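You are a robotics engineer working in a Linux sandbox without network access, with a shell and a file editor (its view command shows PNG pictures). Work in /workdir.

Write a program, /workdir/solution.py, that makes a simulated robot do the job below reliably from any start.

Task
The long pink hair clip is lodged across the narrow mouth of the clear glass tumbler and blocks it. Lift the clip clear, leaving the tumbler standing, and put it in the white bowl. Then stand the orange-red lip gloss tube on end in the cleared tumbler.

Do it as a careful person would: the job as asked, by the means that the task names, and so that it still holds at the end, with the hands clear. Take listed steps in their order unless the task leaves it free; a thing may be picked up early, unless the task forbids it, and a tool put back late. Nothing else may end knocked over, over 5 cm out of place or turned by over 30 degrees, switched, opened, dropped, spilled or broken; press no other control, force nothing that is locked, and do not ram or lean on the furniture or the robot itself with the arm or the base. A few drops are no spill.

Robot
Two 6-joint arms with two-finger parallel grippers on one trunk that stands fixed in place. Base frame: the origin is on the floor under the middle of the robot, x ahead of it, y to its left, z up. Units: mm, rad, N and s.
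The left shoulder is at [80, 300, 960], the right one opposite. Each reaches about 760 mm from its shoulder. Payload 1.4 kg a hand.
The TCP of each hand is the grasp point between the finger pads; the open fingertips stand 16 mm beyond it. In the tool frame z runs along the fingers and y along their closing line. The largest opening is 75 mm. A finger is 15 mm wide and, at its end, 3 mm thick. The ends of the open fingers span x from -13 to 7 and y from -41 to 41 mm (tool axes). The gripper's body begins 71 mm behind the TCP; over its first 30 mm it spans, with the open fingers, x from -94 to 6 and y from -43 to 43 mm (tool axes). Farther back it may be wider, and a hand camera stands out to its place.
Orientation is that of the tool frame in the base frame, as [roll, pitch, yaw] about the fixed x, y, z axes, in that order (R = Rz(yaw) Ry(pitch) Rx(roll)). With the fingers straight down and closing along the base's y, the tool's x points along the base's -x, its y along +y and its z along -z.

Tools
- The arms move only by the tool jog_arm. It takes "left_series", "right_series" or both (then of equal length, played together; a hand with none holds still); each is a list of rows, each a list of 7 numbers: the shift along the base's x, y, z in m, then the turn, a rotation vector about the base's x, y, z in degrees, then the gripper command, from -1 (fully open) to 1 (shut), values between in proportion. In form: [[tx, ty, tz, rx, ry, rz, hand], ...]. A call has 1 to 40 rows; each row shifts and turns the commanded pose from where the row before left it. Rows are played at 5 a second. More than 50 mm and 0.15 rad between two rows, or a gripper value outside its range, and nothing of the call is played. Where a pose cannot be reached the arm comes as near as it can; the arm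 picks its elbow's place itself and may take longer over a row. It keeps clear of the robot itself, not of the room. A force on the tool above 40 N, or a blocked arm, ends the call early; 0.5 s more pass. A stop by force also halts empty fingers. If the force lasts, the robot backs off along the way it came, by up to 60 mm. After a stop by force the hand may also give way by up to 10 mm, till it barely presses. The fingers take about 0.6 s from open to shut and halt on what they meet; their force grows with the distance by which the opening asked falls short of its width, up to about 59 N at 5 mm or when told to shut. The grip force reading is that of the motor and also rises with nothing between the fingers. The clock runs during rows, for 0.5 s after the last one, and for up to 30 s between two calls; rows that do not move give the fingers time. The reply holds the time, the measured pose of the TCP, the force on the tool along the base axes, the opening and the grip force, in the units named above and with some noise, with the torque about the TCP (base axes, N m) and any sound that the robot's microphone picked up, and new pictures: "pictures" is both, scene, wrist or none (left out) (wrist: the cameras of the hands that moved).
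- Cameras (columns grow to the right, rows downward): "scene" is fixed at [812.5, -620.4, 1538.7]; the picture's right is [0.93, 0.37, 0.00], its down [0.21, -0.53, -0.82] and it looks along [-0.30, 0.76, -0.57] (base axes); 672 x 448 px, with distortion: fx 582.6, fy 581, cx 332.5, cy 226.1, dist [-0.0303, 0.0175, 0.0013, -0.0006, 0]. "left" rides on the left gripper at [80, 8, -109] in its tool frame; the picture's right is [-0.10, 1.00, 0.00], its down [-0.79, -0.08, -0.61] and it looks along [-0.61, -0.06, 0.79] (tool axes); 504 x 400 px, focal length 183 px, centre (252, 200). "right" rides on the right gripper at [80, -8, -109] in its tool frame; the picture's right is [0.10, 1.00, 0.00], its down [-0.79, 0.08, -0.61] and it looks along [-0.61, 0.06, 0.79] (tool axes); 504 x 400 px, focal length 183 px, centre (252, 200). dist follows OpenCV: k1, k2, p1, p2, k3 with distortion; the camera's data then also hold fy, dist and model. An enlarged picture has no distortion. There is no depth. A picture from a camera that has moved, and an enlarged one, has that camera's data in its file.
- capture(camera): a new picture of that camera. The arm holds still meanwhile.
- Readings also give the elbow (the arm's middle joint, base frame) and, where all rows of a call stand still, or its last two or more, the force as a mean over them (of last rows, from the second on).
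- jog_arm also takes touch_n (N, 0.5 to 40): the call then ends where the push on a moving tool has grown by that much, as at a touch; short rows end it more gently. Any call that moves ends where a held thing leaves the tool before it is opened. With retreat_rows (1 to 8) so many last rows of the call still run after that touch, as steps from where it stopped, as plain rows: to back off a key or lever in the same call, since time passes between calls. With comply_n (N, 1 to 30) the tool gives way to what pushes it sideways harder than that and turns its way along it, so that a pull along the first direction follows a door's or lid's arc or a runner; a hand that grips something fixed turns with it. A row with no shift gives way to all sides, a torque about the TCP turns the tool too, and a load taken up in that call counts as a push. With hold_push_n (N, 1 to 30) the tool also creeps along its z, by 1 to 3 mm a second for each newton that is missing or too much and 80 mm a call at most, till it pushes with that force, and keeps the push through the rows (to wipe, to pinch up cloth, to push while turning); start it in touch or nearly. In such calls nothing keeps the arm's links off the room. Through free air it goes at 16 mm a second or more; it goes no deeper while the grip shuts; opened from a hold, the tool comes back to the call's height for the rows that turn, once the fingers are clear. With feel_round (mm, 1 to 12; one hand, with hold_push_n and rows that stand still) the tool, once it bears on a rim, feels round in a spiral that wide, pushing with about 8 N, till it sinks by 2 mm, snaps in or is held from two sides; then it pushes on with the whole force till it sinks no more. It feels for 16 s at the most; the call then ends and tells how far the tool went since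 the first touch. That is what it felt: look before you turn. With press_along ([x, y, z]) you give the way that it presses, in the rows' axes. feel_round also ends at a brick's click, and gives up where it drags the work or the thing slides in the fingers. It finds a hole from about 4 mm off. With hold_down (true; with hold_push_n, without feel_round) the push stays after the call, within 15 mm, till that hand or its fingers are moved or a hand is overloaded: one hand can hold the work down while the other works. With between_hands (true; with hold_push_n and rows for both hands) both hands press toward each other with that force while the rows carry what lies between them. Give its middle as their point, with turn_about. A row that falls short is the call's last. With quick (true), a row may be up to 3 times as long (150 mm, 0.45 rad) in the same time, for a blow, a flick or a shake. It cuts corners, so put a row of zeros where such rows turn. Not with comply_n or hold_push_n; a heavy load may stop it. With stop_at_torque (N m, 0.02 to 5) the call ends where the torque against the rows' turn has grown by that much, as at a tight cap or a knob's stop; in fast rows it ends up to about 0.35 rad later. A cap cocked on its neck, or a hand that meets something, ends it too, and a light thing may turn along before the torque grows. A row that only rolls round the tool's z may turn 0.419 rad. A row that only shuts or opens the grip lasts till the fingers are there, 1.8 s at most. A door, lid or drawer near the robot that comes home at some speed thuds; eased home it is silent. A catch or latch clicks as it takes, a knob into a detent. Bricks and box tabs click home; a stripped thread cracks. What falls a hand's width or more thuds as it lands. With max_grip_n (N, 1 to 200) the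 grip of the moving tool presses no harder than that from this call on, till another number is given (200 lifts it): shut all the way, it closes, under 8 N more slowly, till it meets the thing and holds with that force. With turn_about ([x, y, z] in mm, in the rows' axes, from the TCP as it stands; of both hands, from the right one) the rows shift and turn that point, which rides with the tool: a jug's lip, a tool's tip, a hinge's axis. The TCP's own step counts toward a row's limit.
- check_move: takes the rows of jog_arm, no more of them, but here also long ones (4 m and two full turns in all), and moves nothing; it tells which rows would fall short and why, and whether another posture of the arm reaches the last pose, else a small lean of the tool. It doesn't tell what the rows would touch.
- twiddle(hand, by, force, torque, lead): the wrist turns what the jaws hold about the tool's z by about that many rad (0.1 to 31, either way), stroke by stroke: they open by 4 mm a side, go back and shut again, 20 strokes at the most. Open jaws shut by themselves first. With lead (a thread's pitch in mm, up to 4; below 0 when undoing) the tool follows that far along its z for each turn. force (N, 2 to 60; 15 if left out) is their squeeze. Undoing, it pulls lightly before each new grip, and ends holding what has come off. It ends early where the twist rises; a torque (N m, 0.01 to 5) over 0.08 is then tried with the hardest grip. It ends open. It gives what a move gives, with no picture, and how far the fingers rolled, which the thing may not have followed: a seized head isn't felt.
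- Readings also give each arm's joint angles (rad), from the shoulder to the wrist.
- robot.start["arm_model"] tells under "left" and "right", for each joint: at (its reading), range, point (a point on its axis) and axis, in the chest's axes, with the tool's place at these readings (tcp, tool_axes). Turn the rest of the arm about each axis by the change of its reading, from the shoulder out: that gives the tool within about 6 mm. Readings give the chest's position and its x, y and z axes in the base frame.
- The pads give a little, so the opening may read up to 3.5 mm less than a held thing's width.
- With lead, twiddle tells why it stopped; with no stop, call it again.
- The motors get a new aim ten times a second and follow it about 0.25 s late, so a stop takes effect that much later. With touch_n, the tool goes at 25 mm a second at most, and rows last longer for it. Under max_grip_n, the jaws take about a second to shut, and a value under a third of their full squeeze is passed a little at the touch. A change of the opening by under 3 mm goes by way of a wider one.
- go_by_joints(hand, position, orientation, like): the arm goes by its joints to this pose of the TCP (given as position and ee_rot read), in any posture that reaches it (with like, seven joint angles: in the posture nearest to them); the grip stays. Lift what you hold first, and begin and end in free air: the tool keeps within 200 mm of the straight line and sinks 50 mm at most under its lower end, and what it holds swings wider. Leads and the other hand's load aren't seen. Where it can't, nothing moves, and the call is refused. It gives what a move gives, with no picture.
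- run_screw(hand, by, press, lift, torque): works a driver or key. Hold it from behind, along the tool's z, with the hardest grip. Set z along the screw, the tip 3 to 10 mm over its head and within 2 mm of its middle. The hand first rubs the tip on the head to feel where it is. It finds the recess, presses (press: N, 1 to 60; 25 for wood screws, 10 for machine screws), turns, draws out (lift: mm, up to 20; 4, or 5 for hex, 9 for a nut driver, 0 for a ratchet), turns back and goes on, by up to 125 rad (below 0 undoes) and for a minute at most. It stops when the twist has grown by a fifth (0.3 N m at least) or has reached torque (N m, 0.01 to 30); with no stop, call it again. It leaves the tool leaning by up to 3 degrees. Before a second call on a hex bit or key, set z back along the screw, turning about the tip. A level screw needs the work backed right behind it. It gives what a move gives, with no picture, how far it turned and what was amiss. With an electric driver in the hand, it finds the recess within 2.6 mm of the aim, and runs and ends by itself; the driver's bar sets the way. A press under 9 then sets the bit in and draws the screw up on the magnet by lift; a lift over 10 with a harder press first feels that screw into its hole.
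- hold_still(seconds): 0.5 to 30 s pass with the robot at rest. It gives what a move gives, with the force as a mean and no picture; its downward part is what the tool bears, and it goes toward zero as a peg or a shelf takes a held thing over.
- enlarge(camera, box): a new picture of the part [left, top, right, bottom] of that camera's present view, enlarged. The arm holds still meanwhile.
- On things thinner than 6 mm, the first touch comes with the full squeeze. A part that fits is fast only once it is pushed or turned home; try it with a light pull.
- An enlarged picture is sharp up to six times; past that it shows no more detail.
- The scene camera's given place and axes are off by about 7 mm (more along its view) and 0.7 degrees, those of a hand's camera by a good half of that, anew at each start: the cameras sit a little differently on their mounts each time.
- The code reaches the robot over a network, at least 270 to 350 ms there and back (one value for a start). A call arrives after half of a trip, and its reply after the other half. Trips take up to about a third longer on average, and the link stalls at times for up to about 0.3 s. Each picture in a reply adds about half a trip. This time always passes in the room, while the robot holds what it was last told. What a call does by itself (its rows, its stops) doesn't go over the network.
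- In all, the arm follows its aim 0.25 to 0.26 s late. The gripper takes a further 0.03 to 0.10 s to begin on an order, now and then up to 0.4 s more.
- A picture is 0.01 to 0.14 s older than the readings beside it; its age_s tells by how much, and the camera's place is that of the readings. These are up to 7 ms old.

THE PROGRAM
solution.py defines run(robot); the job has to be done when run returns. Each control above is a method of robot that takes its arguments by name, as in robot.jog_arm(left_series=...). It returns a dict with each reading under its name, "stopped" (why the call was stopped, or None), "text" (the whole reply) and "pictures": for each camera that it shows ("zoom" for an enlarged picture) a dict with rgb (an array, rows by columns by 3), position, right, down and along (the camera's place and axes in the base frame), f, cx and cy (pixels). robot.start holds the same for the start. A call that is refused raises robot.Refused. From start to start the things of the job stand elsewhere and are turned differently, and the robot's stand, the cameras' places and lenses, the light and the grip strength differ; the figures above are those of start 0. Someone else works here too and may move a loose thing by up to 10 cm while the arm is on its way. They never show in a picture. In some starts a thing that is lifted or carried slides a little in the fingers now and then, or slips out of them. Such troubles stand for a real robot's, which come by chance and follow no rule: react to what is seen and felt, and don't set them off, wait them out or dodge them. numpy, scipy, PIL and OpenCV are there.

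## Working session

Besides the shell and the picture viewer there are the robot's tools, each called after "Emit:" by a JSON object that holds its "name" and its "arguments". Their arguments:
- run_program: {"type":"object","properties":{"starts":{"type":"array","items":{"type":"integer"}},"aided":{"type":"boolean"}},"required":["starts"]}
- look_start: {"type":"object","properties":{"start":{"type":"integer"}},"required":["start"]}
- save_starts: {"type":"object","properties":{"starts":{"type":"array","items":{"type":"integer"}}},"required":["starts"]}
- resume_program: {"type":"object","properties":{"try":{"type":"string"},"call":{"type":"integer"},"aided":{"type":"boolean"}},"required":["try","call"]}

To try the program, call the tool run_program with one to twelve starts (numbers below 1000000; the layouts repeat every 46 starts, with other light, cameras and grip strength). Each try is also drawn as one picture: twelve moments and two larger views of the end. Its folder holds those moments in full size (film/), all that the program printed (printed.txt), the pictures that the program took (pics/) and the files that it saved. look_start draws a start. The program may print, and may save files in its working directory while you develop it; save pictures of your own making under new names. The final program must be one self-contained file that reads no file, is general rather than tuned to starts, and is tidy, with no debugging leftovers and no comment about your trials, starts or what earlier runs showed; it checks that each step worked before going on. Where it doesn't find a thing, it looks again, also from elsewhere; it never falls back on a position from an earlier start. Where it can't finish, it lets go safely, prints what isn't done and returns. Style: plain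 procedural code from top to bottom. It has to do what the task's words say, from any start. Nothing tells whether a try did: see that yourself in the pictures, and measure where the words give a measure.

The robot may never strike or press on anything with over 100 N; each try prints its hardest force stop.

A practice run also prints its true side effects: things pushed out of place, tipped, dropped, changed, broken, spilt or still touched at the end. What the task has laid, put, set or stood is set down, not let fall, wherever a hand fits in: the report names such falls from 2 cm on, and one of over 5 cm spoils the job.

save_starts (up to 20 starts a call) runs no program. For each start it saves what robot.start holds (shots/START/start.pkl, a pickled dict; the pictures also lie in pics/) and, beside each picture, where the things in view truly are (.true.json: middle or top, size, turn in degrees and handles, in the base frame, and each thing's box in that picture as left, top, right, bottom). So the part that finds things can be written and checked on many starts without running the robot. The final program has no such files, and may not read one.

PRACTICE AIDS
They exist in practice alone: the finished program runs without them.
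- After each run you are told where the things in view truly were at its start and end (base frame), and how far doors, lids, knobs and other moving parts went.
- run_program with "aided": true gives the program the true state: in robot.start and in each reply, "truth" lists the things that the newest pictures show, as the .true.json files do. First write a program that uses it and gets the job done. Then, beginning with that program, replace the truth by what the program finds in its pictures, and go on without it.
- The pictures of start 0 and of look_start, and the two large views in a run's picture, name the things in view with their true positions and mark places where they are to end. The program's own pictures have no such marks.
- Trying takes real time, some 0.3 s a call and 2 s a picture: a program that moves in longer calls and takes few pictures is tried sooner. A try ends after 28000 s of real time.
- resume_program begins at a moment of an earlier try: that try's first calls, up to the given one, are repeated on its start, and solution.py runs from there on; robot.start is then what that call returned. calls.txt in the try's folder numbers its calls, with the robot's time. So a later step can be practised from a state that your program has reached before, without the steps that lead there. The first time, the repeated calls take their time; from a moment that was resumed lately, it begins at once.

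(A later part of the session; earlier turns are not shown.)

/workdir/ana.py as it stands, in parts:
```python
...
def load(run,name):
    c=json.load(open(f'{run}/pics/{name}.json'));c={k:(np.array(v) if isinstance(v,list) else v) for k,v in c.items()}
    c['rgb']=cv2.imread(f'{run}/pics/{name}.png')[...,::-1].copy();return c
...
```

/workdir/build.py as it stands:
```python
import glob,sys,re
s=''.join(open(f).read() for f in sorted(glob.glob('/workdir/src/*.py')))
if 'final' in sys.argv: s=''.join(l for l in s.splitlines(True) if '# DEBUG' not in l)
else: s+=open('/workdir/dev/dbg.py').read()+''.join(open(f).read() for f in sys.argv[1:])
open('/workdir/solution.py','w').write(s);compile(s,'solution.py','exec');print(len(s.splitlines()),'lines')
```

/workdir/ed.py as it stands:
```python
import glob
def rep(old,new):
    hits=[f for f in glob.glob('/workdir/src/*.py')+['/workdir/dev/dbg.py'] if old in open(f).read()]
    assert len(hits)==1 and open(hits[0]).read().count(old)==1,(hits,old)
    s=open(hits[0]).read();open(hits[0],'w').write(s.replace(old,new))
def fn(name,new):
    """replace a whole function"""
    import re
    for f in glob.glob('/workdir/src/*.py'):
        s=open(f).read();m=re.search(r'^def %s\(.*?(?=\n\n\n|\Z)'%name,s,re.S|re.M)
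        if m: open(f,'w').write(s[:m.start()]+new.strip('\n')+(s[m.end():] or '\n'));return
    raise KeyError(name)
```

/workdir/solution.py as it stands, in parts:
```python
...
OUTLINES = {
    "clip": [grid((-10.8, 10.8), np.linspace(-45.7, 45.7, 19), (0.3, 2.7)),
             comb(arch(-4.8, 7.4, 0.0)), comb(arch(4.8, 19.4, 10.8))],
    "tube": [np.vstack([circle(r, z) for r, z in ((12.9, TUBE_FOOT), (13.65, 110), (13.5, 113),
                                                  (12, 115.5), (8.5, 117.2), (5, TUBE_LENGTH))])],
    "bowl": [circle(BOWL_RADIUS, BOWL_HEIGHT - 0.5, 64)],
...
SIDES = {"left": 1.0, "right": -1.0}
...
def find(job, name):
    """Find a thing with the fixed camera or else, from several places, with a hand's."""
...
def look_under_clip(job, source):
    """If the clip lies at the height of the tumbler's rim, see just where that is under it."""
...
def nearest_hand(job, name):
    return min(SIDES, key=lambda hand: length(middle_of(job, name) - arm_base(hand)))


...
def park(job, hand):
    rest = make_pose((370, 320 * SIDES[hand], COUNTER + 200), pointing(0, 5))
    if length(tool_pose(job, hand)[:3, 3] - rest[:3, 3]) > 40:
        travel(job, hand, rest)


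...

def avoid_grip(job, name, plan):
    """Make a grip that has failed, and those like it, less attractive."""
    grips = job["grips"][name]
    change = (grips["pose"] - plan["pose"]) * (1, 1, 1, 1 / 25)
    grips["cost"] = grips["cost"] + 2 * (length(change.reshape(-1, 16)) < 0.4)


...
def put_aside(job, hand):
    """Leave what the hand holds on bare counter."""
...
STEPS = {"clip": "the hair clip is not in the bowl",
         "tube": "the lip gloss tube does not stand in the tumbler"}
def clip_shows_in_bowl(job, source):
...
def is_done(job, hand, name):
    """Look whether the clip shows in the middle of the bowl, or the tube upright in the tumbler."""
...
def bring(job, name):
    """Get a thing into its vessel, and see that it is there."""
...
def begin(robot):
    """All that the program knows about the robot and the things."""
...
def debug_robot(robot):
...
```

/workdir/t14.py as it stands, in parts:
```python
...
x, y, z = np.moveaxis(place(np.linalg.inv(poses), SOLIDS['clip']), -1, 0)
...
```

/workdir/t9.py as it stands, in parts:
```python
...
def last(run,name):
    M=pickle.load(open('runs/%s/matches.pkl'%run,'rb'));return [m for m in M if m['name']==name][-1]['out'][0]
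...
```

View /workdir/v/a.png

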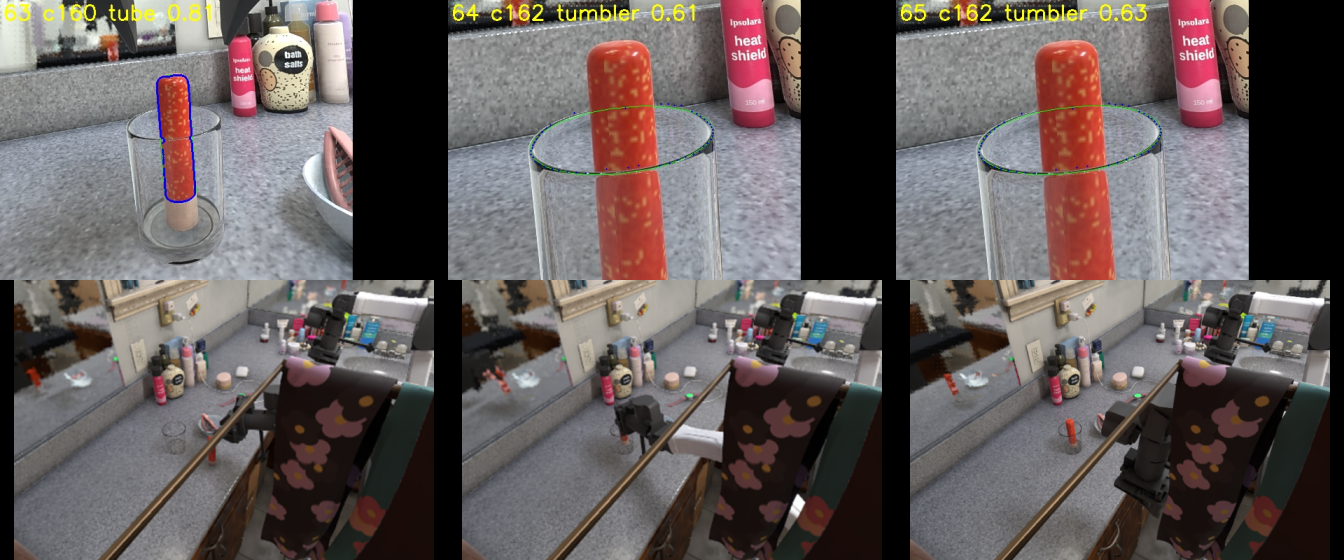

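```bash
cd /workdir && rm -rf src_021 && cp -r src src_021 && python3 build.py final && grep -n -i "debug\|DBG\|truth\|open(" solution.py; awk '{ if (length($0)>m) m=length($0)} END {print "longest line", m}' solution.py; python3 -m pyflakes solution.py 2>&1 | head; sed -n '1,22p' solution.py; awk '/- seeing|- vision|^# -+ /{print NR": "$0}' solution.py
```

```text
1787 lines
longest line 111
python3.13: No module named pyflakes
"""Lift the hair clip off the tumbler, lay it in the bowl, stand the lip gloss in the tumbler.

Poses are 4 x 4 matrices in the base frame, in mm. The pose of a thing has its origin in the
middle of its underside; z points up through it, and y runs along the clip.
"""
import itertools

import cv2
import numpy as np
from scipy.spatial import KDTree
from scipy.spatial.transform import Rotation

COUNTER = 820.0
WORK_AREA = ((440.0, 920.0), (-330.0, 560.0))
UP = np.array([0.0, 0.0, 1.0])

TUMBLER_RADIUS, TUMBLER_HEIGHT, TUMBLER_FLOOR = 38.3, 92.0, 12.0
BOWL_RADIUS, BOWL_HEIGHT, BOWL_FLOOR = 51.5, 46.0, 5.0
TUBE_RADIUS, TUBE_LENGTH, TUBE_FOOT = 14.0, 118.0, 22.0
GOALS = {"clip": "bowl", "tube": "tumbler"}


23: # ---------------------------------------------------------------- geometry
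129: # ---------------------------------------------------------------- pictures
588: # ---------------------------------------------------------------- the arms
666: # ---------------------------------------------------------------- clearance
750: # ---------------------------------------------------------------- moving
842: # ---------------------------------------------------------------- looking
1008: # ---------------------------------------------------------------- finding
1214: # ---------------------------------------------------------------- planning
1447: # ---------------------------------------------------------------- handling
1693: # ---------------------------------------------------------------- the job
```

```bash
cd /workdir && grep -v "# DEBUG" src/50_look.py; grep -v "# DEBUG" src/55_find.py
```

```text
# ---------------------------------------------------------------- looking

def middle_of(job, name):
    return place(job["things"][name], MIDDLES[name])


def enlarged(job, source, camera, points, margin):
    """An enlarged picture round the points, with margin mm to spare; None if they are out of view."""
    if in_picture(camera, points).mean() < 0.2:
        return None
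    pixels = np.clip(project(camera, points), 0, camera["size"])
    spare = margin * pixels_per_mm(camera, points.mean(0))
    half = camera["size"] * np.clip(((np.ptp(pixels, axis=0) / 2 + spare) / camera["size"]).max(),
                                    1 / 12, 0.499)
    centre = np.clip((pixels.min(0) + pixels.max(0)) / 2, half + 0.01, camera["size"] - half - 0.01)
    box = np.r_[centre - half, centre + half].tolist()
    return job["robot"].enlarge(camera=source, box=box)["pictures"]["zoom"]


def scene_view(job, points=None, margin=0.0):
    """A new view from the fixed camera: all of it, or the part round some points."""
    first = job["robot"].start["pictures"]["scene"]
    pose = shifted(camera_pose(first), job["scene shift"])
    if points is None:
        picture = job["robot"].capture(camera="scene")["pictures"]["scene"]
    else:
        picture = enlarged(job, "scene", make_camera(first, pose), points, margin)
    return picture and make_view(picture, pose, job["greys"]["scene"])


def hand_view(job, hand, points=None, margin=0.0):
    """A new view from a hand's camera: all of it, or the part round some points."""
    tool = tool_pose(job, hand)
    pose = tool @ job["mounts"][hand]
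    if points is None:
        picture = job["robot"].capture(camera=hand)["pictures"][hand]
    else:
        camera = make_camera(job["robot"].start["pictures"][hand], pose)
        picture = enlarged(job, hand, camera, points, margin)
    view = picture and make_view(picture, pose, job["greys"][hand])
    if view and job["held"][hand]:
        name, in_hand = job["held"][hand]
        view["covered"] = silhouette(view, [SOLIDS[name]], tool @ in_hand)
    return view


def outline_of(name, pose):
    return place(pose, np.vstack(OUTLINES[name]))


def at_rest(name, pose):
    """The pose stood straight or laid flat about its middle, and the height where that middle must be.

    None and None if the thing neither stands nor lies on the counter.
    """
    middle, level = place(pose, MIDDLES[name]), support_of(name, pose)
    if level is not None:
        heading = np.degrees(np.arctan2(-pose[0, 1], pose[1, 1]))
        return make_pose(middle - MIDDLES[name], turn("z", heading)), level + MIDDLES[name][2]
    if name in SOLIDS:
        axis = pose[:3, 1 if name == "clip" else 2]
        flat = nudged(pose, np.r_[0, 0, 0, np.degrees(axis[2]) * np.cross(UP, axis)], MIDDLES[name])
        rise = place(flat, SOLIDS[name])[:, 2].min() - COUNTER
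        if abs(axis[2]) < 0.25 and abs(rise) < 20:
            return flat, middle[2] - rise
    return None, None


def support_of(name, pose):
    """Height of the level surface on which the thing stands upright; None if it lies or leans."""
    levels = (COUNTER, COUNTER + (TUMBLER_HEIGHT if name == "clip" else 0))
    level = min(levels, key=lambda height: abs(height - pose[2, 3]))
    return level if lean(pose) < 11 and abs(level - pose[2, 3]) < 30 else None


def leeway(job, source, name):
    """How far off a camera may show an unmoved thing: the less, the more it has seen along with others."""
    sites = {each: {sighting["site"] for sighting in job["sightings"] if sighting["source"] == each}
             for each in ("scene", *SIDES)}
    shared = [len(seen & sites[source]) for seen in sites.values() if job["site of"].get(name) in seen]
    return (70, 30, 16)[min(max(shared, default=0), 2)]


def note_sighting(job, source, name, pose):
    """Keep a sighting of a thing at rest, and work out anew how far off arms and fixed camera are."""
    middle, (rest, height) = place(pose, MIDDLES[name]), at_rest(name, pose)
    site = job["site of"].get(name)
    if site is None or length(middle[:2] - job["sites"][site]) > leeway(job, source, name):
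        job["site of"][name] = len(job["sites"])
        job["sites"].append(middle[:2])
    sighting = {"source": source, "name": name, "site": job["site of"][name], "height": height,
                "up": rest[2, :3]}
    if source == "scene":
        sighting["seen"] = middle - job["scene shift"]
    else:
        sighting.update(read=read_pose(job, source), seen=np.linalg.inv(tool_pose(job, source)) @ pose)
    job["sightings"].append(sighting)
    calibrate(job)


def calibrate(job):
    """Fit the joints' offsets and the fixed camera's shift to all the sightings."""
    spread = np.r_[np.tile((0.8, 1.5, 1.5, 2, 2, 2.5), 2), 15, 15]

    def misfit(values):
        offsets, sites = dict(zip(SIDES, values[:12].reshape(2, 6))), values[14:].reshape(-1, 2)
        misses = [values[:14] / spread]
        for sighting in job["sightings"]:
            source, name, site = sighting["source"], sighting["name"], sites[sighting["site"]]
            if source == "scene":
                misses.append((sighting["seen"][:2] + values[12:14] - site) / 3.5)
                continue
            tool = with_offsets(source, sighting["read"], offsets[source])
            pose = tool @ sighting["seen"]
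            middle = place(pose, MIDDLES[name])
            miss = middle - (*site, sighting["height"])
            ray = middle - place(tool, job["mounts"][source][:3, 3])
            miss = miss - 0.4 * ray * (miss @ ray) / (ray @ ray)
            doubt = np.radians({"clip": 3.5, "tube": 1.8}.get(name, 1.2))
            misses += [miss / (1.5 + 0.006 * length(ray)), pose[:2, :3] @ sighting["up"] / doubt]
        return np.concatenate(misses)

    values = np.r_[job["offsets"]["left"], job["offsets"]["right"], job["scene shift"][:2],
                   np.ravel(job["sites"])]
    miss = misfit(values)
    slope = np.column_stack([misfit(values + step) - miss for step in np.eye(len(values)) * 0.1]) / 0.1
    weight = np.ones(len(miss))
    for _ in range(5):
        change = np.linalg.lstsq(slope * weight[:, None], -miss * weight, rcond=None)[0]
        weight[14:] = (1 + ((miss + slope @ change)[14:] / 2.5) ** 2) ** -0.5
    values = values + change
    for name in job["things"]:
        drift = change[12:].reshape(-1, 2)[job["site of"].get(name, -1) + 1]
        job["things"][name] = shifted(job["things"][name], (*drift, 0))
    job["offsets"] = dict(zip(SIDES, values[:12].reshape(2, 6)))
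    job["scene shift"], job["sites"] = np.r_[values[12:14], 0], list(values[14:].reshape(-1, 2))


def accept(job, source, name, pose, learn=True):
    """Take a pose seen by a camera as the place of the thing."""
    def frame():
        return make_pose(job["scene shift"]) if source == "scene" else tool_pose(job, source)

    if source == "scene":
        job["scene spots"][name] = (pose[:3, 3] - job["scene shift"])[:2]
    rest = at_rest(name, pose)[0]
    if rest is not None and not in_vessel(job, name, pose):
        middle = place(np.linalg.inv(frame()) @ pose, MIDDLES[name])
        if learn:
            note_sighting(job, source, name, pose)
        pose = shifted(rest, place(frame(), middle) - place(rest, MIDDLES[name]))
    job["things"][name] = pose


def in_vessel(job, name, pose):
    """The name of the vessel that holds the clip or the tube at this pose, if any."""
    if name in SOLIDS:
        points = place(pose, SOLIDS[name])
        for vessel, radius, height in (("bowl", BOWL_RADIUS - 22, BOWL_HEIGHT - 3),
                                       ("tumbler", TUMBLER_RADIUS - 3, TUMBLER_HEIGHT - 30)):
            if (vessel in job["things"] and points[:, 2].min() < job["things"][vessel][2, 3] + height
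                    and length(points.mean(0)[:2] - job["things"][vessel][:2, 3]) < radius):
                return vessel
    return None


# ---------------------------------------------------------------- finding

FAIR_FIT = {"clip": 0.55, "tube": 0.6, "bowl": 0.45, "tumbler": 0.33}


def view_from(job, source, points=None, margin=0.0):
    if source == "scene":
        return scene_view(job, points, margin)
    return hand_view(job, source, points, margin)


def fit_of(job, source, name, slack, learn=True):
    """Look for a thing within slack mm of where it is thought to be, and take over a fair fit."""
    pose = job["things"][name]
    level = support_of(name, pose) if not in_vessel(job, name, pose) else None
    wide = max(3.0, slack / 2)
    if source != "scene":
        spread = (wide, wide, min(wide, 12), *((4, 4, 10) if learn or level is None else (2, 2, 3)))
    elif level is None:
        spread = (wide, wide, 1, 4, 4, 10)
    else:
        pose, spread = shifted(pose, UP * (level - pose[2, 3])), (wide, wide, 0.1, 0.3, 0.3, 20)
    view = view_from(job, source, outline_of(name, pose), slack + 8)
    if view is None:
        return 0.0
    pose, quality = match(view, name, [pose], slack, spread)
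    if quality >= FAIR_FIT[name]:
        accept(job, source, name, pose, learn)
    return quality


def look(job, source, name, slack, learn=True):
    """Whether a camera shows the thing within slack mm of where it was thought to be."""
    return fit_of(job, source, name, slack, learn) >= FAIR_FIT[name]


def attitudes(job, name, view, pixel):
    """Ways in which a thing seen at a pixel may rest, as height of the support, pitch and roll."""
    ways = {"clip": [(floor, 0, roll) for roll in (0, 92, -105) for floor in (TUMBLER_HEIGHT, 0)],
            "tube": [(0, 0, 0), (0, 90, 0)]}[name]
    for vessel, floor, pitch in (("bowl", BOWL_FLOOR + 6, 25), ("tumbler", TUMBLER_FLOOR, 62)):
        if vessel in job["things"]:
            axis = job["things"][vessel][:2, 3]
            if length(back_project(view, pixel, COUNTER + floor + 35)[:2] - axis) < 50:
                if name == "clip":
                    ways += [(floor, *way) for way in grid((-pitch, pitch), (0, 90, -90, 180))]
                else:
                    ways = [(floor, 0, 0), (floor, 85 - pitch, 0)] + ways
    return ways


def foot_first(view, pose):
    """A lying tube's pose, turned end for end if its beige foot shows at the other end."""
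    def beige_share(each):
        saturation = sample(view["saturation"], project(view, place(each, foot)))
        return ((saturation > 0.12) & (saturation < 0.48)).mean()

    foot = grid((-6, 0, 6), (-6, 0, 6), (2, 6, 10, 14))
    return max(pose, pose @ make_pose((0, 0, TUBE_LENGTH + TUBE_FOOT), turn("x", 180)), key=beige_share)


def identify(job, view, name, spot, height_spread):
    """The pose of a thing that shows at a spot, however it rests there, and how well it fits."""
    middle = np.array(MIDDLES[name])
    if name not in SOLIDS:
        tipping = 0.3 * height_spread
        return match(view, name, [make_pose(spot - middle)], 125 if name == "tumbler" else 30,
                     (60, 60, height_spread, tipping, tipping, 20))
    pixel, best = project(view, spot), (None, 0.0)
    for floor, pitch, roll in attitudes(job, name, view, pixel):
        rotation = turn("XY", (pitch, roll))
        height = COUNTER + floor - ((SOLIDS[name] - middle) @ rotation[2]).min()
        headings = [0] if name == "tube" and pitch == 0 else range(0, 360, 30)
        guesses = [make_pose(back_project(view, pixel, height) - each @ middle, each)
                   for each in (turn("z", heading) @ rotation for heading in headings)]
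        tipping = 8 if pitch or roll else 0.3 * height_spread
        spread = (20, 20, height_spread, tipping, tipping, 20)
        pose, quality = match(view, name, guesses, 75, spread)
        if name == "tube" and pitch == 90:
            pose, quality = match(view, name, [foot_first(view, pose)], 15, spread)
        if quality > best[1] + 0.05:
            best = (pose, quality)
        if quality > 0.8:
            break
    return best


def search(job, source, name):
    """Search all that a camera shows for a thing. True if it is found."""
    if name == "tumbler":
        known = [job["things"][each][:2, 3] for each in ("tumbler", "clip") if each in job["things"]]
        spots = [np.r_[spot, COUNTER + MIDDLES[name][2]] for spot in known]
    elif name == "bowl":
        spots = pale_round_spots(view_from(job, source))
    else:
        spots = coloured_spots(view_from(job, source), name, COUNTER + 60)[:3]
    for spot in spots:
        view = view_from(job, source, spot[None], 165 if name == "tumbler" else 85)
        if view is not None:
            pose, quality = identify(job, view, name, spot, 0.5 if source == "scene" else 12)
            if quality >= FAIR_FIT[name] and in_work_area(pose[:3, 3]):
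                accept(job, source, name, pose)
                return True
    return False


def take_viewpoint(job, hand, point, distance=190):
    """Bring a hand's camera to look down on a point, past what the hand holds. False if it can't."""
    asides = (-0.5, 0.5) if job["held"][hand] else (0,)
    heading, tilt, away, aside = grid(np.arange(-40, 41, 20), np.arange(0, 61, 5),
                                      distance + np.arange(0, 481, 20), asides).T
    rotation = pointing(bearing(hand, point) + heading, tilt)
    sight = np.column_stack([np.full(len(aside), -0.25), aside, np.ones(len(aside))])
    sight = job["mounts"][hand][:3, 3] + sight * (away / length(sight))[:, None]
    poses = make_pose(point - (rotation @ sight[..., None])[..., 0], rotation)
    cost = (posture_cost(job, hand, poses) + away / 120 + abs(tilt - 30) / 40 + abs(heading) / 60
            + shortfall(poses[:, 2, 3], COUNTER + 175, COUNTER + 150))
    fine = np.isfinite(cost)
    eyes = place(poses[fine], job["mounts"][hand][:3, 3])
    lines = point + (eyes - point)[:, None] * np.linspace(0.15, 0.8, 14)[:, None]
    aimed_at = [name for name in job["things"] if length((middle_of(job, name) - point)[:2]) < 35]
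    cost[fine] += (3 * shortfall(free_room(job, hand, poses[fine]), 45, 20)
                   + np.clip(1 - gap(job, lines, ("counter", *aimed_at)) / 20, 0, 1))
    return bool(np.isfinite(cost.min())) and travel(job, hand, poses[cost.argmin()])


def find(job, name):
    """Find a thing with the fixed camera or else, from several places, with a hand's."""
    if search(job, "scene", name):
        return
    last_seen = [middle_of(job, each) for each in (name, "clip") if each in job["things"]][:1]
    for point in last_seen + list(grid([640], (220, 0, -200, 400), [COUNTER + 50])):
        hand = "left" if point[1] > -60 else "right"
        if take_viewpoint(job, hand, point, 290):
            if search(job, hand, name) or search(job, "scene", name):
                return
    raise RuntimeError(f"the {name} is nowhere to be seen")


def inspect(job, hand, name):
    """Take a close look at a thing with the hand that is to work on it."""
    for _ in range(3):
        before = middle_of(job, name)
        take_viewpoint(job, hand, before)
        if look(job, hand, name, np.clip(leeway(job, hand, name), 28, 55)):
            return
        if not search(job, hand, name):
            find(job, name)
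        elif length(middle_of(job, name) - before) < 60:
            return
    raise RuntimeError(f"the {hand} hand's camera does not make out the {name}")


def look_under_clip(job, source):
    """If the clip lies at the height of the tumbler's rim, see just where that is under it."""
    clip = job["things"]["clip"]
    if support_of("clip", clip) != COUNTER + TUMBLER_HEIGHT:
        return False
    centred = job["things"]["tumbler"] = shifted(clip, -UP * TUMBLER_HEIGHT)
    view = view_from(job, source, outline_of("tumbler", centred), 20)
    if view is not None:
        view["covered"] = silhouette(view, OUTLINES["clip"], clip)
        pose, quality = match(view, "tumbler", [centred], 10, (5, 5, 0.5, 1, 1, 3))
        if quality >= FAIR_FIT["tumbler"]:
            accept(job, source, "tumbler", pose, learn=False)
    return True


def calibrate_mount(job, hand):
    """Measure where a hand's camera sits, from its view of the empty fingers."""
    for tilt in (5, 15, -5):
        job["opening"][hand] = 46.0
        travel(job, hand, make_pose((420, 300 * SIDES[hand], COUNTER + 200), pointing(0, tilt)))
        tool, opening = tool_pose(job, hand), job["reading"][hand + "_grip_width"]
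        view = hand_view(job, hand, place(tool, finger_pair(finger((15.5, -25)), opening)), 10)
        mount, quality = match_fingers(view, tool, opening)
        if quality > 0.5:
            job["mounts"][hand] = mount
            break
    job["ready"].add(hand)


def still_there(job, hand, name):
    """Whether a vessel is seen to stand where it did, while a hand waits above it."""
    def shift_seen(source, slack):
        before, earlier = job["things"][name], job["scene spots"].get(name, np.inf)
        if not look(job, source, name, slack, learn=False):
            return None
        shift = length(job["things"][name][:2, 3] - before[:2, 3])
        if source == "scene":
            shift = min(shift, 2 * length(job["scene spots"][name] - earlier))
        if source != hand and shift < 12:
            job["things"][name] = before
        return shift

    for source, slack in ((hand, 14), ("scene", 14), ("scene", 125), (OTHER[hand], 25)):
        if source == OTHER[hand] and take_viewpoint(job, source, middle_of(job, name), 330):
            for landmark in set(job["things"]) - {name}:
                if not in_vessel(job, landmark, job["things"][landmark]):
                    look(job, source, landmark, 55)
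        shift = shift_seen(source, slack)
        if shift is not None:
            return shift < 12
    return False
```

```bash
cd /workdir && python3 - <<'E'
import glob,pickle,numpy as np
n=0
for f in sorted(glob.glob('runs/*/log.pkl')):
    try: L=pickle.load(open(f,'rb'))
    except Exception as e: continue
    n+=1;last={};out=[]
    for e in L:
        r=e[-1]
        for t in r.get('truth',[]):
            if t['name'] in ('mixing dish','tumbler','lip gloss tube','banana hair clip'):
                c=np.array(t['centre'])
                if t['name'] in last:
                    c0,n0=last[t['name']]
                    # hands' least distance meanwhile
                    d=min(np.linalg.norm(np.array(x[-1][h+'_position'])-c0) for x in L[n0:e[0]+1] for h in ('left','right') if h+'_position' in x[-1]) if any('left_position' in x[-1] for x in L[n0:e[0]+1]) else 999
                    if np.linalg.norm(c-c0)>15 and abs(c[2]-c0[2])<2 and d>75: out.append((t['name'],n0,e[0],(c-c0).round()[:2].tolist(),round(d)))
                last[t['name']]=(c,e[0])
    if out: print(f[5:-8],out)
print(n)
E
```

```text
008_start15 [('mixing dish', 55, 56, [-25.0, -10.0], 246)]
009_start4 [('tumbler', 50, 51, [-75.0, 65.0], 132)]
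013_start25 [('lip gloss tube', 67, 68, [34.0, 1.0], 77)]
015_start21 [('banana hair clip', 73, 74, [105.0, -154.0], 190)]
018_start14 [('tumbler', 107, 108, [35.0, -7.0], 75)]
018_start20 [('banana hair clip', 36, 37, [163.0, -10.0], 173)]
020_start154 [('banana hair clip', 36, 37, [-73.0, -124.0], 146)]
020_start16 [('banana hair clip', 36, 37, [-69.0, -124.0], 145)]
021_start190 [('banana hair clip', 39, 40, [58.0, -113.0], 134)]
021_start195 [('lip gloss tube', 118, 119, [-18.0, -6.0], 81)]
117
```

```bash
cd /workdir && sed -n '129,587p' solution.py
```

```text
# ---------------------------------------------------------------- pictures

WAYS = circle(1, 0, 24)[:, :2]


def camera_pose(picture):
    axes = np.column_stack([picture["right"], picture["down"], picture["along"]])
    return make_pose(picture["position"], Rotation.from_matrix(axes).as_matrix())


def make_camera(picture, pose=None):
    height, width = picture["rgb"].shape[:2]
    return {"pose": camera_pose(picture) if pose is None else pose,
            "focal": np.array([picture["f"], picture.get("fy", picture["f"])], float),
            "centre": np.array([picture["cx"], picture["cy"]], float) - 0.5,
            "dist": np.asarray(picture.get("dist", np.zeros(5)), float),
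            "size": np.array([width, height])}


def project(camera, points):
    """Pixel of each point."""
    local = (np.asarray(points, float) - camera["pose"][:3, 3]) @ camera["pose"][:3, :3]
    flat = local[..., :2] / np.maximum(local[..., 2:], 5.0)
    if camera["dist"].any():
        r2 = np.minimum((flat ** 2).sum(-1, keepdims=True), 1.5)
        flat = flat * (1 + camera["dist"][0] * r2 + camera["dist"][1] * r2 ** 2)
    return flat * camera["focal"] + camera["centre"]


def back_project(camera, pixel, height):
    """The point at the given height that shows at a pixel."""
    flat = (np.asarray(pixel, float) - camera["centre"]) / camera["focal"]
    r2 = flat @ flat
    flat = flat / (1 + camera["dist"][0] * r2 + camera["dist"][1] * r2 ** 2)
    ray, eye = camera["pose"][:3, :3] @ (*flat, 1.0), camera["pose"][:3, 3]
    return eye + ray * (eye[2] - height) / max(-ray[2], 1e-3)


def in_picture(camera, points):
    pixels = project(camera, points)
    ahead = (points - camera["pose"][:3, 3]) @ camera["pose"][:3, 2] > 10
    return ahead & np.all((pixels >= 0) & (pixels <= camera["size"] - 1), axis=-1)


def pixels_per_mm(camera, point):
    return camera["focal"][0] / max((point - camera["pose"][:3, 3]) @ camera["pose"][:3, 2], 30.0)


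def sample(image, pixels):
    pixels = np.asarray(pixels, np.float32)
    rows = pixels.reshape(pixels.shape[0], -1, 2)
    values = cv2.remap(image, rows, None, cv2.INTER_LINEAR, borderMode=cv2.BORDER_REPLICATE)
    return values.reshape(pixels.shape[:-1] + image.shape[2:])


def make_view(picture, pose, greys):
    """A camera with its picture as hue, saturation and value, the counter being grey of value 1.

    greys gathers the colours in which this camera has shown the counter so far.
    """
    view = make_camera(picture, pose)
    rgb = cv2.GaussianBlur(np.asarray(picture["rgb"], np.float32), (0, 0), 0.8)
    spots = grid(np.arange(520, 900, 6), np.arange(-300, 500, 6), [COUNTER])
    spots = spots[in_picture(view, spots) & (length(spots - pose[:3, 3]) < 2.5 * (pose[2, 3] - COUNTER))]
    colours = sample(rgb, project(view, spots)) if len(spots) > 200 else rgb[::8, ::8].reshape(-1, 3)
    colours = colours[(np.ptp(colours, axis=1) < 0.27 * colours.max(1)) & (colours.max(1) > 72)]
    grey = np.median(colours, 0) if len(colours) > 20 else np.full(3, 100.0)
    if len(spots) > 200 and len(colours) > 100:
        greys.append(grey)
    rgb = (rgb / np.mean(greys or [grey], 0)).astype(np.float32)
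    hue, saturation, value = cv2.split(cv2.cvtColor(rgb, cv2.COLOR_RGB2HSV))
    view.update(hue=(hue + 180) % 360 - 180, saturation=saturation, value=value, colour=rgb,
                covered=np.zeros(hue.shape, np.uint8))
    return view


def disc(radius):
    size = 2 * max(1, int(round(radius))) + 1
    return cv2.getStructuringElement(cv2.MORPH_ELLIPSE, (size, size))


def colour_mask(view, name):
    hue, saturation, value = view["hue"], view["saturation"], view["value"]
    if name == "tube":
        mask = (hue > -3) & (hue < 34) & (saturation > 0.5) & (value > 0.3)
    else:
        mask = (hue > -11) & (hue < 20) & (saturation > 0.21) & (value > 0.3)
        mask &= saturation < np.where(value > 0.9, 0.56, 0.7)
    return mask.astype(np.uint8)


def silhouette(view, parts, pose):
    mask = np.zeros(view["size"][::-1], np.uint8)
    for part in parts:
        pixels = np.clip(project(view, place(pose, part)), -4000, 4000)
        cv2.fillConvexPoly(mask, cv2.convexHull(np.round(pixels).astype(np.int32)), 1)
    return mask


def outline_distance(view, parts, pose, pixels):
    """How far each pixel lies outside the outline of the parts; negative inside."""
    nearest = np.full(len(pixels), np.inf)
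    for part in parts:
        corners = project(view, place(pose, part))
        hull = corners[cv2.convexHull(corners.astype(np.float32), returnPoints=False).ravel()]
        edge = np.roll(hull, -1, 0) - hull
        normal = edge[:, ::-1] * (1, -1) / (length(edge)[:, None] + 1e-9)
        nearest = np.minimum(nearest, (pixels @ normal.T - (hull * normal).sum(1)).max(1))
    return nearest


def fit(misfit, spread, start=0.0, scales=(6, 4, 2.5, 1.5, 1, 0.7, 0.7, 0.7, 0.7)):
    """Robust least squares: the values, each within about its spread, that make misfit small."""
    spread = np.asarray(spread, float)
    values = np.zeros(len(spread)) + start
    for scale in scales:
        miss = misfit(values)
        slope = np.column_stack([(misfit(values + step) - miss) / 0.05
                                 for step in np.eye(len(spread)) * 0.05])
        weight = 60 / len(miss) / (scale ** 2 + miss ** 2) / (1 + (miss / (3 * scale)) ** 2)
        normal = slope.T @ (slope * weight[:, None]) + np.diag(spread ** -2)
        values = values - np.linalg.solve(normal, slope.T @ (weight * miss) + values / spread ** 2)
    return values


def mask_edge(view, mask, hidden, which=cv2.RETR_EXTERNAL):
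    """Pixels along the edge of a mask, without those at the border and the hidden ones."""
    contours = cv2.findContours(mask, which, cv2.CHAIN_APPROX_NONE)[0]
    pixels = np.vstack([np.zeros((0, 2), int)] + [contour[:, 0] for contour in contours])
    inside = np.all((pixels > 1) & (pixels < view["size"] - 2), axis=1)
    return pixels[inside & (hidden[pixels[:, 1], pixels[:, 0]] == 0)]


def thinned(pixels, count):
    return pixels[::max(1, len(pixels) // count)]


def distance_from(mask):
    return cv2.distanceTransform((mask == 0).astype(np.uint8), cv2.DIST_L2, 5)


def coloured_patch(view, name, pose, slack):
    """The thing's colour within slack mm of where the thing is expected.

    Gives its mask, the mask of what is too dark to tell, and the pixels of its sharp outer edge.
    """
    scale = pixels_per_mm(view, place(pose, MIDDLES[name]))
    beyond = distance_from(silhouette(view, OUTLINES[name], pose)) > slack * scale
    mask = cv2.morphologyEx(colour_mask(view, name), cv2.MORPH_OPEN, disc(0.4 * scale))
    mask = cv2.morphologyEx(mask * ~beyond, cv2.MORPH_CLOSE, disc(1.5 * scale))
    mask = cv2.morphologyEx(mask, cv2.MORPH_OPEN, disc(1.2 * scale))
    if mask.any():
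        labels = cv2.connectedComponents((distance_from(mask) < 8 * scale).astype(np.uint8))[1]
        cluster = labels == np.bincount(labels[mask > 0]).argmax()
        mask, beyond = mask * cluster, beyond | (distance_from(~cluster) > 10.5 * scale)
    dark = ((view["value"] < 0.5) & (mask == 0)).astype(np.uint8)
    dark = cv2.morphologyEx(dark, cv2.MORPH_OPEN, disc(1.3 * scale))
    dark = cv2.dilate(dark, disc(1 + 0.8 * scale))
    contrast = cv2.morphologyEx(view["colour"], cv2.MORPH_GRADIENT, disc(1 + 0.4 * scale))
    unsure = dark | cv2.dilate(beyond.astype(np.uint8), disc(1)) | (length(contrast) < 0.22)
    return mask, dark, mask_edge(view, mask, unsure)


def ring_normals(pixels):
    tangent = np.roll(pixels, -1, 0) - np.roll(pixels, 1, 0)
    normal = tangent[:, ::-1] * (1, -1) / (length(tangent)[:, None] + 1e-9)
    return normal * np.sign(((pixels - pixels.mean(0)) * normal).sum())


def shrunk(view, point, most):
    """The view at no more than so many pixels per mm at the point."""
    factor = min(1.0, most / pixels_per_mm(view, point))
    small = {key: cv2.resize(view[key], None, fx=factor, fy=factor, interpolation=cv2.INTER_AREA)
             for key in ("colour", "covered")}
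    return dict(small, pose=view["pose"], dist=view["dist"], focal=view["focal"] * factor,
                centre=(view["centre"] + 0.5) * factor - 0.5, size=np.array(small["covered"].shape[::-1]))


def vote(maps, pixels, normals, reach):
    """For each shift of an outline by up to reach pixels, the sum of what the maps hold along it.

    There is one map for each of the ways in which an edge may face.
    """
    votes = np.zeros((2 * reach + 1, 2 * reach + 1), np.float32)
    for (u, v), way in zip(np.round(pixels).astype(int) - reach, (normals @ WAYS.T).argmax(1)):
        part = maps[way][max(v, 0):max(v + len(votes), 0), max(u, 0):max(u + len(votes), 0)]
        votes[max(-v, 0):, max(-u, 0):][:part.shape[0], :part.shape[1]] += part
    return cv2.GaussianBlur(votes, (3, 3), 0)


def rim_maps(view, name, scale):
    """How much each pixel looks like the edge of the pale bowl, or like the tumbler's dark rim."""
    image = cv2.GaussianBlur(np.log(view["colour"].min(2) + 0.25), (0, 0), 0.65 * scale)

    def derivative(dx, dy):
        return cv2.Sobel(image, cv2.CV_32F, dx, dy) * scale ** (dx + dy) / (8, 4)[dx + dy - 1]

    if name == "bowl":
        gx, gy = derivative(1, 0), derivative(0, 1)
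        maps = [(-x * gx - y * gy - 0.5 * abs(y * gx - x * gy)) / 0.09 for x, y in WAYS]
    else:
        xx, xy, yy = derivative(2, 0), derivative(1, 1), derivative(0, 2)
        across = [x * x * xx + 2 * x * y * xy + y * y * yy for x, y in WAYS]
        maps = [(bend - abs(xx + yy - bend)) / 0.16 for bend in across]
    free = cv2.dilate(view["covered"], disc(scale)) == 0
    return [(np.clip(answer, 0, None) * free).astype(np.float32) for answer in maps]


def rim_edge(whole, name, pose, slack, height_known):
    """Pixels on a vessel's rim, sought within slack mm of the pose, and the pixel of its middle."""
    middle, eye = place(pose, MIDDLES[name]), whole["pose"][:3, 3]
    view = shrunk(whole, middle, 1.6)
    scale, factor = pixels_per_mm(view, middle), view["focal"] / whole["focal"]
    maps, reach = rim_maps(view, name, scale), int(slack * scale)
    lenient = [cv2.dilate(np.minimum(answer, 1), disc(1)) for answer in maps]
    sideways = np.cross(middle - eye, UP) / length(np.cross(middle - eye, UP))
    best = (-1, None)
    depths = 2 if height_known else int(np.clip(60 * slack / length(middle - eye), 4, 12))
    for farther, tipped in grid(np.arange(-depths, depths + 1) * 0.025,
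                                (-2, 0, 2) if height_known else np.arange(-8, 9, 2)):
        trial = nudged(pose, np.r_[farther * (middle - eye), tipped * sideways], MIDDLES[name])
        ring = project(view, place(trial, OUTLINES[name][0]))
        _, score, _, offset = cv2.minMaxLoc(vote(lenient, ring, ring_normals(ring), reach))
        if score > best[0]:
            best = (score, ring + offset - reach)

    ring, found = best[1], []
    steps = np.linspace(-2, 2, 21) * scale
    for pixel, normal in zip(ring, ring_normals(ring)):
        line = pixel + steps[:, None] * normal
        band = line[:, None] + np.linspace(-1, 1, 5)[:, None] * scale * normal[::-1] * (1, -1)
        answer = sample(maps[(WAYS @ normal).argmax()], band).mean(1)
        if answer.max() > 0.45 and np.all((pixel > 2) & (pixel < view["size"] - 3)):
            found.append(line[answer.argmax()])
    return (np.reshape(found, (-1, 2)) + 0.5) / factor - 0.5, (ring.mean(0) + 0.5) / factor - 0.5


def clip_maps(view, scale):
    """How much each pixel looks like an edge of the clip; negative where it plainly is none."""
    colour = cv2.GaussianBlur(view["colour"], (0, 0), 0.3 * scale)
    hue, saturation, value = cv2.split(cv2.cvtColor(colour, cv2.COLOR_RGB2HSV))
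    pink = (np.interp((hue + 180) % 360 - 180, (-12, -4, 15, 21), (0, 1, 1, 0))
            * np.interp(saturation, (0.11, 0.22, 0.55, 0.68), (0, 1, 1, 0))
            * np.interp(value, (0.12, 0.3), (0, 1))).astype(np.float32)
    pink_or_shaded = np.maximum(pink, np.interp(value, (0.4, 0.7), (0.55, 0)), dtype=np.float32)
    image = cv2.GaussianBlur(np.log(view["colour"] + 0.25), (0, 0), 0.4 * scale)
    gx, gy = (cv2.Sobel(image, cv2.CV_32F, *order) * scale / 8 for order in ((1, 0), (0, 1)))
    pixels, maps = np.dstack(np.meshgrid(*map(np.arange, view["size"]))), []
    for x, y in WAYS.tolist():
        sharp = np.clip((length(x * gx + y * gy) - 1.5 * length(y * gx - x * gy)) / 0.27, 0, 1)
        out = 1.2 * scale * np.array([x, y])
        inner, outer = sample(pink_or_shaded, pixels - out), sample(pink, pixels + out)
        maps.append(inner * sharp * (1 - 0.55 * outer) - 0.6 * (1 - inner))
    return np.array(maps, np.float32)


def clip_outline(view, pose):
    """Every third pixel round the clip's plate and the backs of its combs, and the way outward."""
    mask = silhouette(view, CLIP_BODY, pose)
    pixels = mask_edge(view, mask, 0 * mask, cv2.RETR_LIST)[::3]
    soft, (u, v) = cv2.GaussianBlur(mask.astype(np.float32), (0, 0), 1.3), pixels.T
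    normals = np.column_stack([soft[v, u - 1] - soft[v, u + 1], soft[v - 1, u] - soft[v + 1, u]])
    return pixels, normals / (length(normals)[:, None] + 1e-9)


def trace_clip(whole, guesses, turns, slack, spread, pivot=MIDDLES["clip"]):
    """Fit the clip by its edges, which holds up in front of things of its own colour.

    Each guess is tried with each of the turns about the pivot. Gives the pose and how well it fits.
    """
    middle, spread = place(guesses[0], MIDDLES["clip"]), np.array(spread)
    view, ray = shrunk(whole, middle, 2.2), middle - whole["pose"][:3, 3]
    scale = pixels_per_mm(view, middle)
    maps, reach, steps = clip_maps(view, scale), int(slack * scale), np.linspace(-2, 2, 17)
    lenient = [cv2.dilate(answer, disc(1)) for answer in maps]
    offsets = grid(*[np.arange(-reach, reach + 1)] * 2)[:, ::-1] @ view["pose"][:3, :2].T

    def far_fetched(change):
        return 0.67 * scale * length(change / spread) ** 2

    def seek(guess, change):
        pose = nudged(guess, change, pivot)
        sideways = offsets / pixels_per_mm(view, place(pose, MIDDLES["clip"]))
        changes = change + np.pad(sideways, ((0, 0), (0, 3)))
        scores = vote(lenient, *clip_outline(view, pose), reach).ravel() - far_fetched(changes)
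        return scores.max(), guess, changes[scores.argmax()]

    def across(pose):
        pixels, normals = clip_outline(view, pose)
        lines = pixels[:, None] + scale * steps[:, None] * normals[:, None]
        lines[..., 1] += (normals @ WAYS.T).argmax(1)[:, None] * view["size"][1]
        answers = sample(np.vstack(maps), lines) if len(lines) else lines[..., 0]
        return pixels, normals, answers - 0.06 * steps ** 2

    def refine(guess, change):
        for _ in range(3):
            pose = nudged(guess, change, pivot)
            pixels, normals, answers = across(pose)
            found = answers.max(1) > 0.2
            if found.sum() < 12:
                break
            points, normals, weights = np.vstack(OUTLINES["clip"]), normals[found], np.exp(12 * answers[found])
            points = points[KDTree(project(view, place(pose, points))).query(pixels[found])[1]]

            def outward(trial):
                return (project(view, place(nudged(guess, trial, pivot), points)) * normals).sum(1) / scale

            aim = outward(change) + weights @ steps / weights.sum(1)
            change = fit(lambda trial: outward(trial) - aim, spread, change, scales=(1, 0.7))
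        pose = nudged(guess, change, pivot)
        support = across(pose)[2][:, abs(steps) < 0.8].max(1)
        return support.sum() - far_fetched(change), pose, 0.25 + support.sum() / max(len(support), 40)

    depths = round(min(slack, 20) / length(ray) / 0.045)
    trials = [seek(guess, np.r_[0.045 * farther * ray, spin])
              for guess in guesses for spin in turns for farther in range(-depths, depths + 1)]
    results = [refine(*trial[1:]) for trial in sorted(trials, key=lambda trial: -trial[0])[:5]]
    _, pose, quality = max(results, key=lambda result: result[0])
    return pose, float(quality)


def centroid(mask):
    moments = cv2.moments(mask, True)
    return np.array([moments["m10"], moments["m01"]]) / max(moments["m00"], 1)


def match_once(view, name, guesses, slack, spread):
    """Fit a thing to a picture from each guess. Gives the best pose and how well it fits, 0 to 1."""
    parts, middle = OUTLINES[name], MIDDLES[name]
    scale = pixels_per_mm(view, place(guesses[0], middle))
    coloured = name in GOALS
    spread = np.array([*spread, 0.3 if coloured else 0.05])
    if coloured:
        mask, dark, edge = coloured_patch(view, name, guesses[0], slack)
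    else:
        edge, rim_middle = rim_edge(view, name, guesses[0], slack, spread[2] < 2)
    if len(edge) < 20:
        return guesses[0], 0.0
    edge_tree = KDTree(edge)
    tolerance = scale * max(1, length(guesses[0][:3, 3] - view["pose"][:3, 3]) / 950)

    def centred(guess):
        if coloured:
            offset = centroid(mask) - centroid(silhouette(view, parts, guess) * (1 - dark))
        else:
            offset = rim_middle - project(view, place(guess, parts[0])).mean(0)
        aim = project(view, place(guess, middle)) + offset
        return fit(lambda change: (project(view, place(guess, middle) + change[:3]) - aim) / scale,
                   spread, scales=(30, 10, 3))

    def agreement(pose):
        if not coloured:
            misses = outline_distance(view, parts, pose, edge) / tolerance
            return np.exp(-0.5 * misses ** 2).sum() / len(parts[0])
        shape = silhouette(view, parts, pose)
        misses = edge_tree.query(mask_edge(view, shape, dark))[0] / (1.2 * tolerance)
        shown = (shape > 0) & (dark == 0)
        filled = mask[shown].sum() / (shown.sum() + 1)
        return np.exp(-0.5 * misses ** 2).sum() / max(len(misses), 90 * scale) * min(1, filled / 0.6)

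    def refine(guess, start, count, **options):
        def misfit(change):
            pose = nudged(guess, change, middle)
            return outline_distance(view, parts, pose, thinned(edge, count)) / scale - change[6]

        change = fit(misfit, spread, start, **options)
        far_fetched = 0.002 * ((change / spread)[:6] ** 2).sum()
        return agreement(nudged(guess, change, middle)) - far_fetched, guess, change

    trials = [(guess, centred(guess)) for guess in guesses] + [(guesses[0], 0.0)] * coloured
    if len(trials) > 3:
        rough = [refine(*trial, 90, scales=(6, 4, 2.5, 1.5, 1)) for trial in trials]
        trials = [result[1:] for result in sorted(rough, key=lambda result: -result[0])[:3]]
    quality, guess, change = max((refine(*trial, 260) for trial in trials), key=lambda result: result[0])
    return nudged(guess, change, middle), float(quality)


def match(view, name, guesses, slack, spread):
    """Like match_once, but the clip is then traced, and a rim that fits only in part is sought again."""
    pose, quality = match_once(view, name, guesses, slack, spread)
    if name == "clip" and len(guesses) == 1:
        pose, traced = trace_clip(view, guesses + [pose] * (quality > 0.7), grid([0], [0], (-4, 0, 4)),
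                                  slack, spread)
        quality = max(traced, (traced + quality) / 2)
    while name not in GOALS and spread[2] >= 2 and 0.25 < quality < 0.85:
        again = match_once(view, name, [pose], min(slack, 28), spread)
        if again[1] < quality + 0.04:
            break
        pose, quality = again
    return pose, quality


def match_fingers(view, tool, opening):
    """The hand camera's pose in the tool frame, from the outline of the dark fingers, and the fit."""
    mount = np.linalg.inv(tool) @ view["pose"]
    view = dict(view, pose=mount)
    parts = [half for levels in ((15.5, 0), (8, -12), (-4, -22), (-16, -50))
             for half in np.split(finger_pair(finger(levels), opening), 2)]
    scale = pixels_per_mm(view, np.zeros(3))
    inside = silhouette(view, parts, np.eye(4))
    level = 0.6 * np.median(view["value"][inside > 0]) + 0.4 * np.median(view["value"][inside == 0])
    mask = (cv2.GaussianBlur(view["value"], (0, 0), 0.4 * scale) < level).astype(np.uint8)
    mask = cv2.morphologyEx(mask, cv2.MORPH_OPEN, disc(0.7 * scale))
    beyond = distance_from(silhouette(view, parts[:6], np.eye(4))) > 9 * scale
    pixels = thinned(mask_edge(view, mask, beyond), 400)
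    if len(pixels) < 60:
        return mount, 0.0

    def misfit(change):
        moved = dict(view, pose=nudged(mount, change))
        return outline_distance(moved, parts, np.eye(4), pixels) / scale - change[6]

    change = fit(misfit, (3, 3, 3, 0.3, 0.3, 0.3, 0.15))
    quality = float(np.exp(-0.5 * misfit(change) ** 2).mean())
    return nudged(mount, change), quality


def in_work_area(point):
    return all(low < value < high for value, (low, high) in zip(point, WORK_AREA))


def coloured_spots(view, name, height):
    """Points at the given height where a blob of the thing's colour and size shows, best first."""
    mask = cv2.morphologyEx(colour_mask(view, name), cv2.MORPH_CLOSE, disc(1))
    mask = cv2.morphologyEx(mask, cv2.MORPH_OPEN, disc(1))
    count, labels, stats, middles = cv2.connectedComponentsWithStats(mask)
    spots = []
    for label in range(1, count):
        point = back_project(view, middles[label], height)
        area = stats[label, cv2.CC_STAT_AREA] / pixels_per_mm(view, point) ** 2
        if in_work_area(point) and 250 < area < 6000:
            hue, saturation, value = (np.median(view[key][labels == label])
                                      for key in ("hue", "saturation", "value"))
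            odd = (abs(np.log(area / 2000)) + abs(hue - 6) / 10 + 2 * max(0, 0.9 - value)
                   + abs(saturation - (0.74 if name == "tube" else 0.33)) / 0.15)
            spots.append((odd, point))
    return [point for odd, point in sorted(spots, key=lambda spot: spot[0]) if odd < 3.5]


def pale_round_spots(view, count=3):
    """Points at the height of the bowl's rim where a pale disc of its size shows, best first."""
    pitch = 2.0
    xs, ys = (np.arange(low - 60, high + 60, pitch) for low, high in WORK_AREA)
    points = grid(xs, ys, [COUNTER + BOWL_HEIGHT]).reshape(len(xs), len(ys), 3)
    image = np.log(sample(view["colour"].min(2), project(view, points)) + 0.25)
    image = cv2.GaussianBlur(image, (3, 3), 0)
    shown = in_picture(view, points)
    votes = np.zeros(image.shape)
    for way in circle(1 / pitch, 0, 40)[:, :2]:
        inner, outer = (np.roll(image, -np.round(way * (BOWL_RADIUS + out)).astype(int), (0, 1))
                        for out in (-2, 5))
        votes += np.clip(inner - outer, -0.15, 0.15) * shown
    spots = []
    for _ in range(count):
        spots.append(points[np.unravel_index(votes.argmax(), votes.shape)])
        votes[length(points - spots[-1]) < 45] = -np.inf
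    return [spot for spot in spots if in_work_area(spot)]
```

```bash
cd /workdir && cat > /tmp/e.py <<'E'
from ed import *
fn("run",'''
def clear_hands(job):
    """Set down whatever is still held and draw both hands back from the counter."""
    for hand in SIDES:
        try:
            if job["held"][hand]:
                put_aside(job, hand)
            park(job, hand)
        except (RuntimeError, ValueError, job["robot"].Refused) as trouble:
            print(f"The {hand} hand could not be drawn back: {trouble}.")


def run(robot):
    robot = debug_robot(robot)  # DEBUG
    job, left_to_do = begin(robot), list(STEPS)
    clear_hands(job)
    try:
        for name in ("bowl", "tube", "clip"):
            find(job, name)
        if not look_under_clip(job, "scene"):
            find(job, "tumbler")
        for name in STEPS:
            bring(job, name)
            left_to_do.remove(name)
        clear_hands(job)
        if not (clip_shows_in_bowl(job, "scene") or is_done(job, nearest_hand(job, "bowl"), "clip")):
            left_to_do.append("clip")
            bring(job, "clip")
            left_to_do.remove("clip")
    except (RuntimeError, ValueError, robot.Refused) as trouble:
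        print(f"Stopping: {trouble}.")
    clear_hands(job)
    for name in left_to_do:
        print(f"Not done: {STEPS[name]}.")
    if not left_to_do:
        print("The hair clip lies in the bowl and the lip gloss tube stands in the tumbler.")
''')
rep("""            points, normals, weights = np.vstack(OUTLINES["clip"]), normals[found], np.exp(12 * answers[found])
""","""            normals, weights = normals[found], np.exp(12 * answers[found])
            points = np.vstack(OUTLINES["clip"])
""")
rep('''def avoid_grip(job, name, plan):
    """Make a grip that has failed, and those like it, less attractive."""''','''def avoid_grip(job, name, plan):
    """Make the grip that has just failed, and those like it, less attractive."""''')
E
PYTHONPATH=. python3 /tmp/e.py && python3 build.py final && python3 - <<'E'
import ast,re,collections
s=open('solution.py').read();t=ast.parse(s)
names=collections.Counter(n.id for n in ast.walk(t) if isinstance(n,ast.Name) and isinstance(n.ctx,ast.Load))
for n in t.body:
    if isinstance(n,ast.FunctionDef) and not names[n.name]: print('unused fn',n.name)
    if isinstance(n,ast.Assign):
        for x in ast.walk(n.targets[0]):
            if isinstance(x,ast.Name) and not names[x.id]: print('unused const',x.id)
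import builtins
glob={n.name for n in t.body if isinstance(n,ast.FunctionDef)}|{x.id for n in t.body if isinstance(n,ast.Assign) for x in ast.walk(n) if isinstance(x,ast.Name) and isinstance(x.ctx,ast.Store)}|{'itertools','cv2','np','KDTree','Rotation'}|set(dir(builtins))
for f in t.body:
    if isinstance(f,ast.FunctionDef):
        loads={x.id for x in ast.walk(f) if isinstance(x,ast.Name) and isinstance(x.ctx,ast.Load)}
        stores={x.id for x in ast.walk(f) if isinstance(x,ast.Name) and isinstance(x.ctx,ast.Store)}|{a.arg for a in ast.walk(f) if isinstance(a,ast.arg)}|{x.name for x in ast.walk(f) if isinstance(x,(ast.FunctionDef,ast.ExceptHandler)) and x is not f}
        if stores-loads-{'_'}: print(f.name,'unused',stores-loads-{'_'})
        if loads-stores-glob: print(f.name,'undefined',loads-stores-glob)
print(collections.Counter(len(l)//5*5 for l in s.splitlines() if len(l)>=100))
E
tail -c 200 solution.py | cat -A | tail -2; python3 -c "import solution"
```

```text
1794 lines
unused fn run
Counter({100: 55, 105: 15, 110: 1})
    if not left_to_do:$
        print("The hair clip lies in the bowl and the lip gloss tube stands in the tumbler.")$
```

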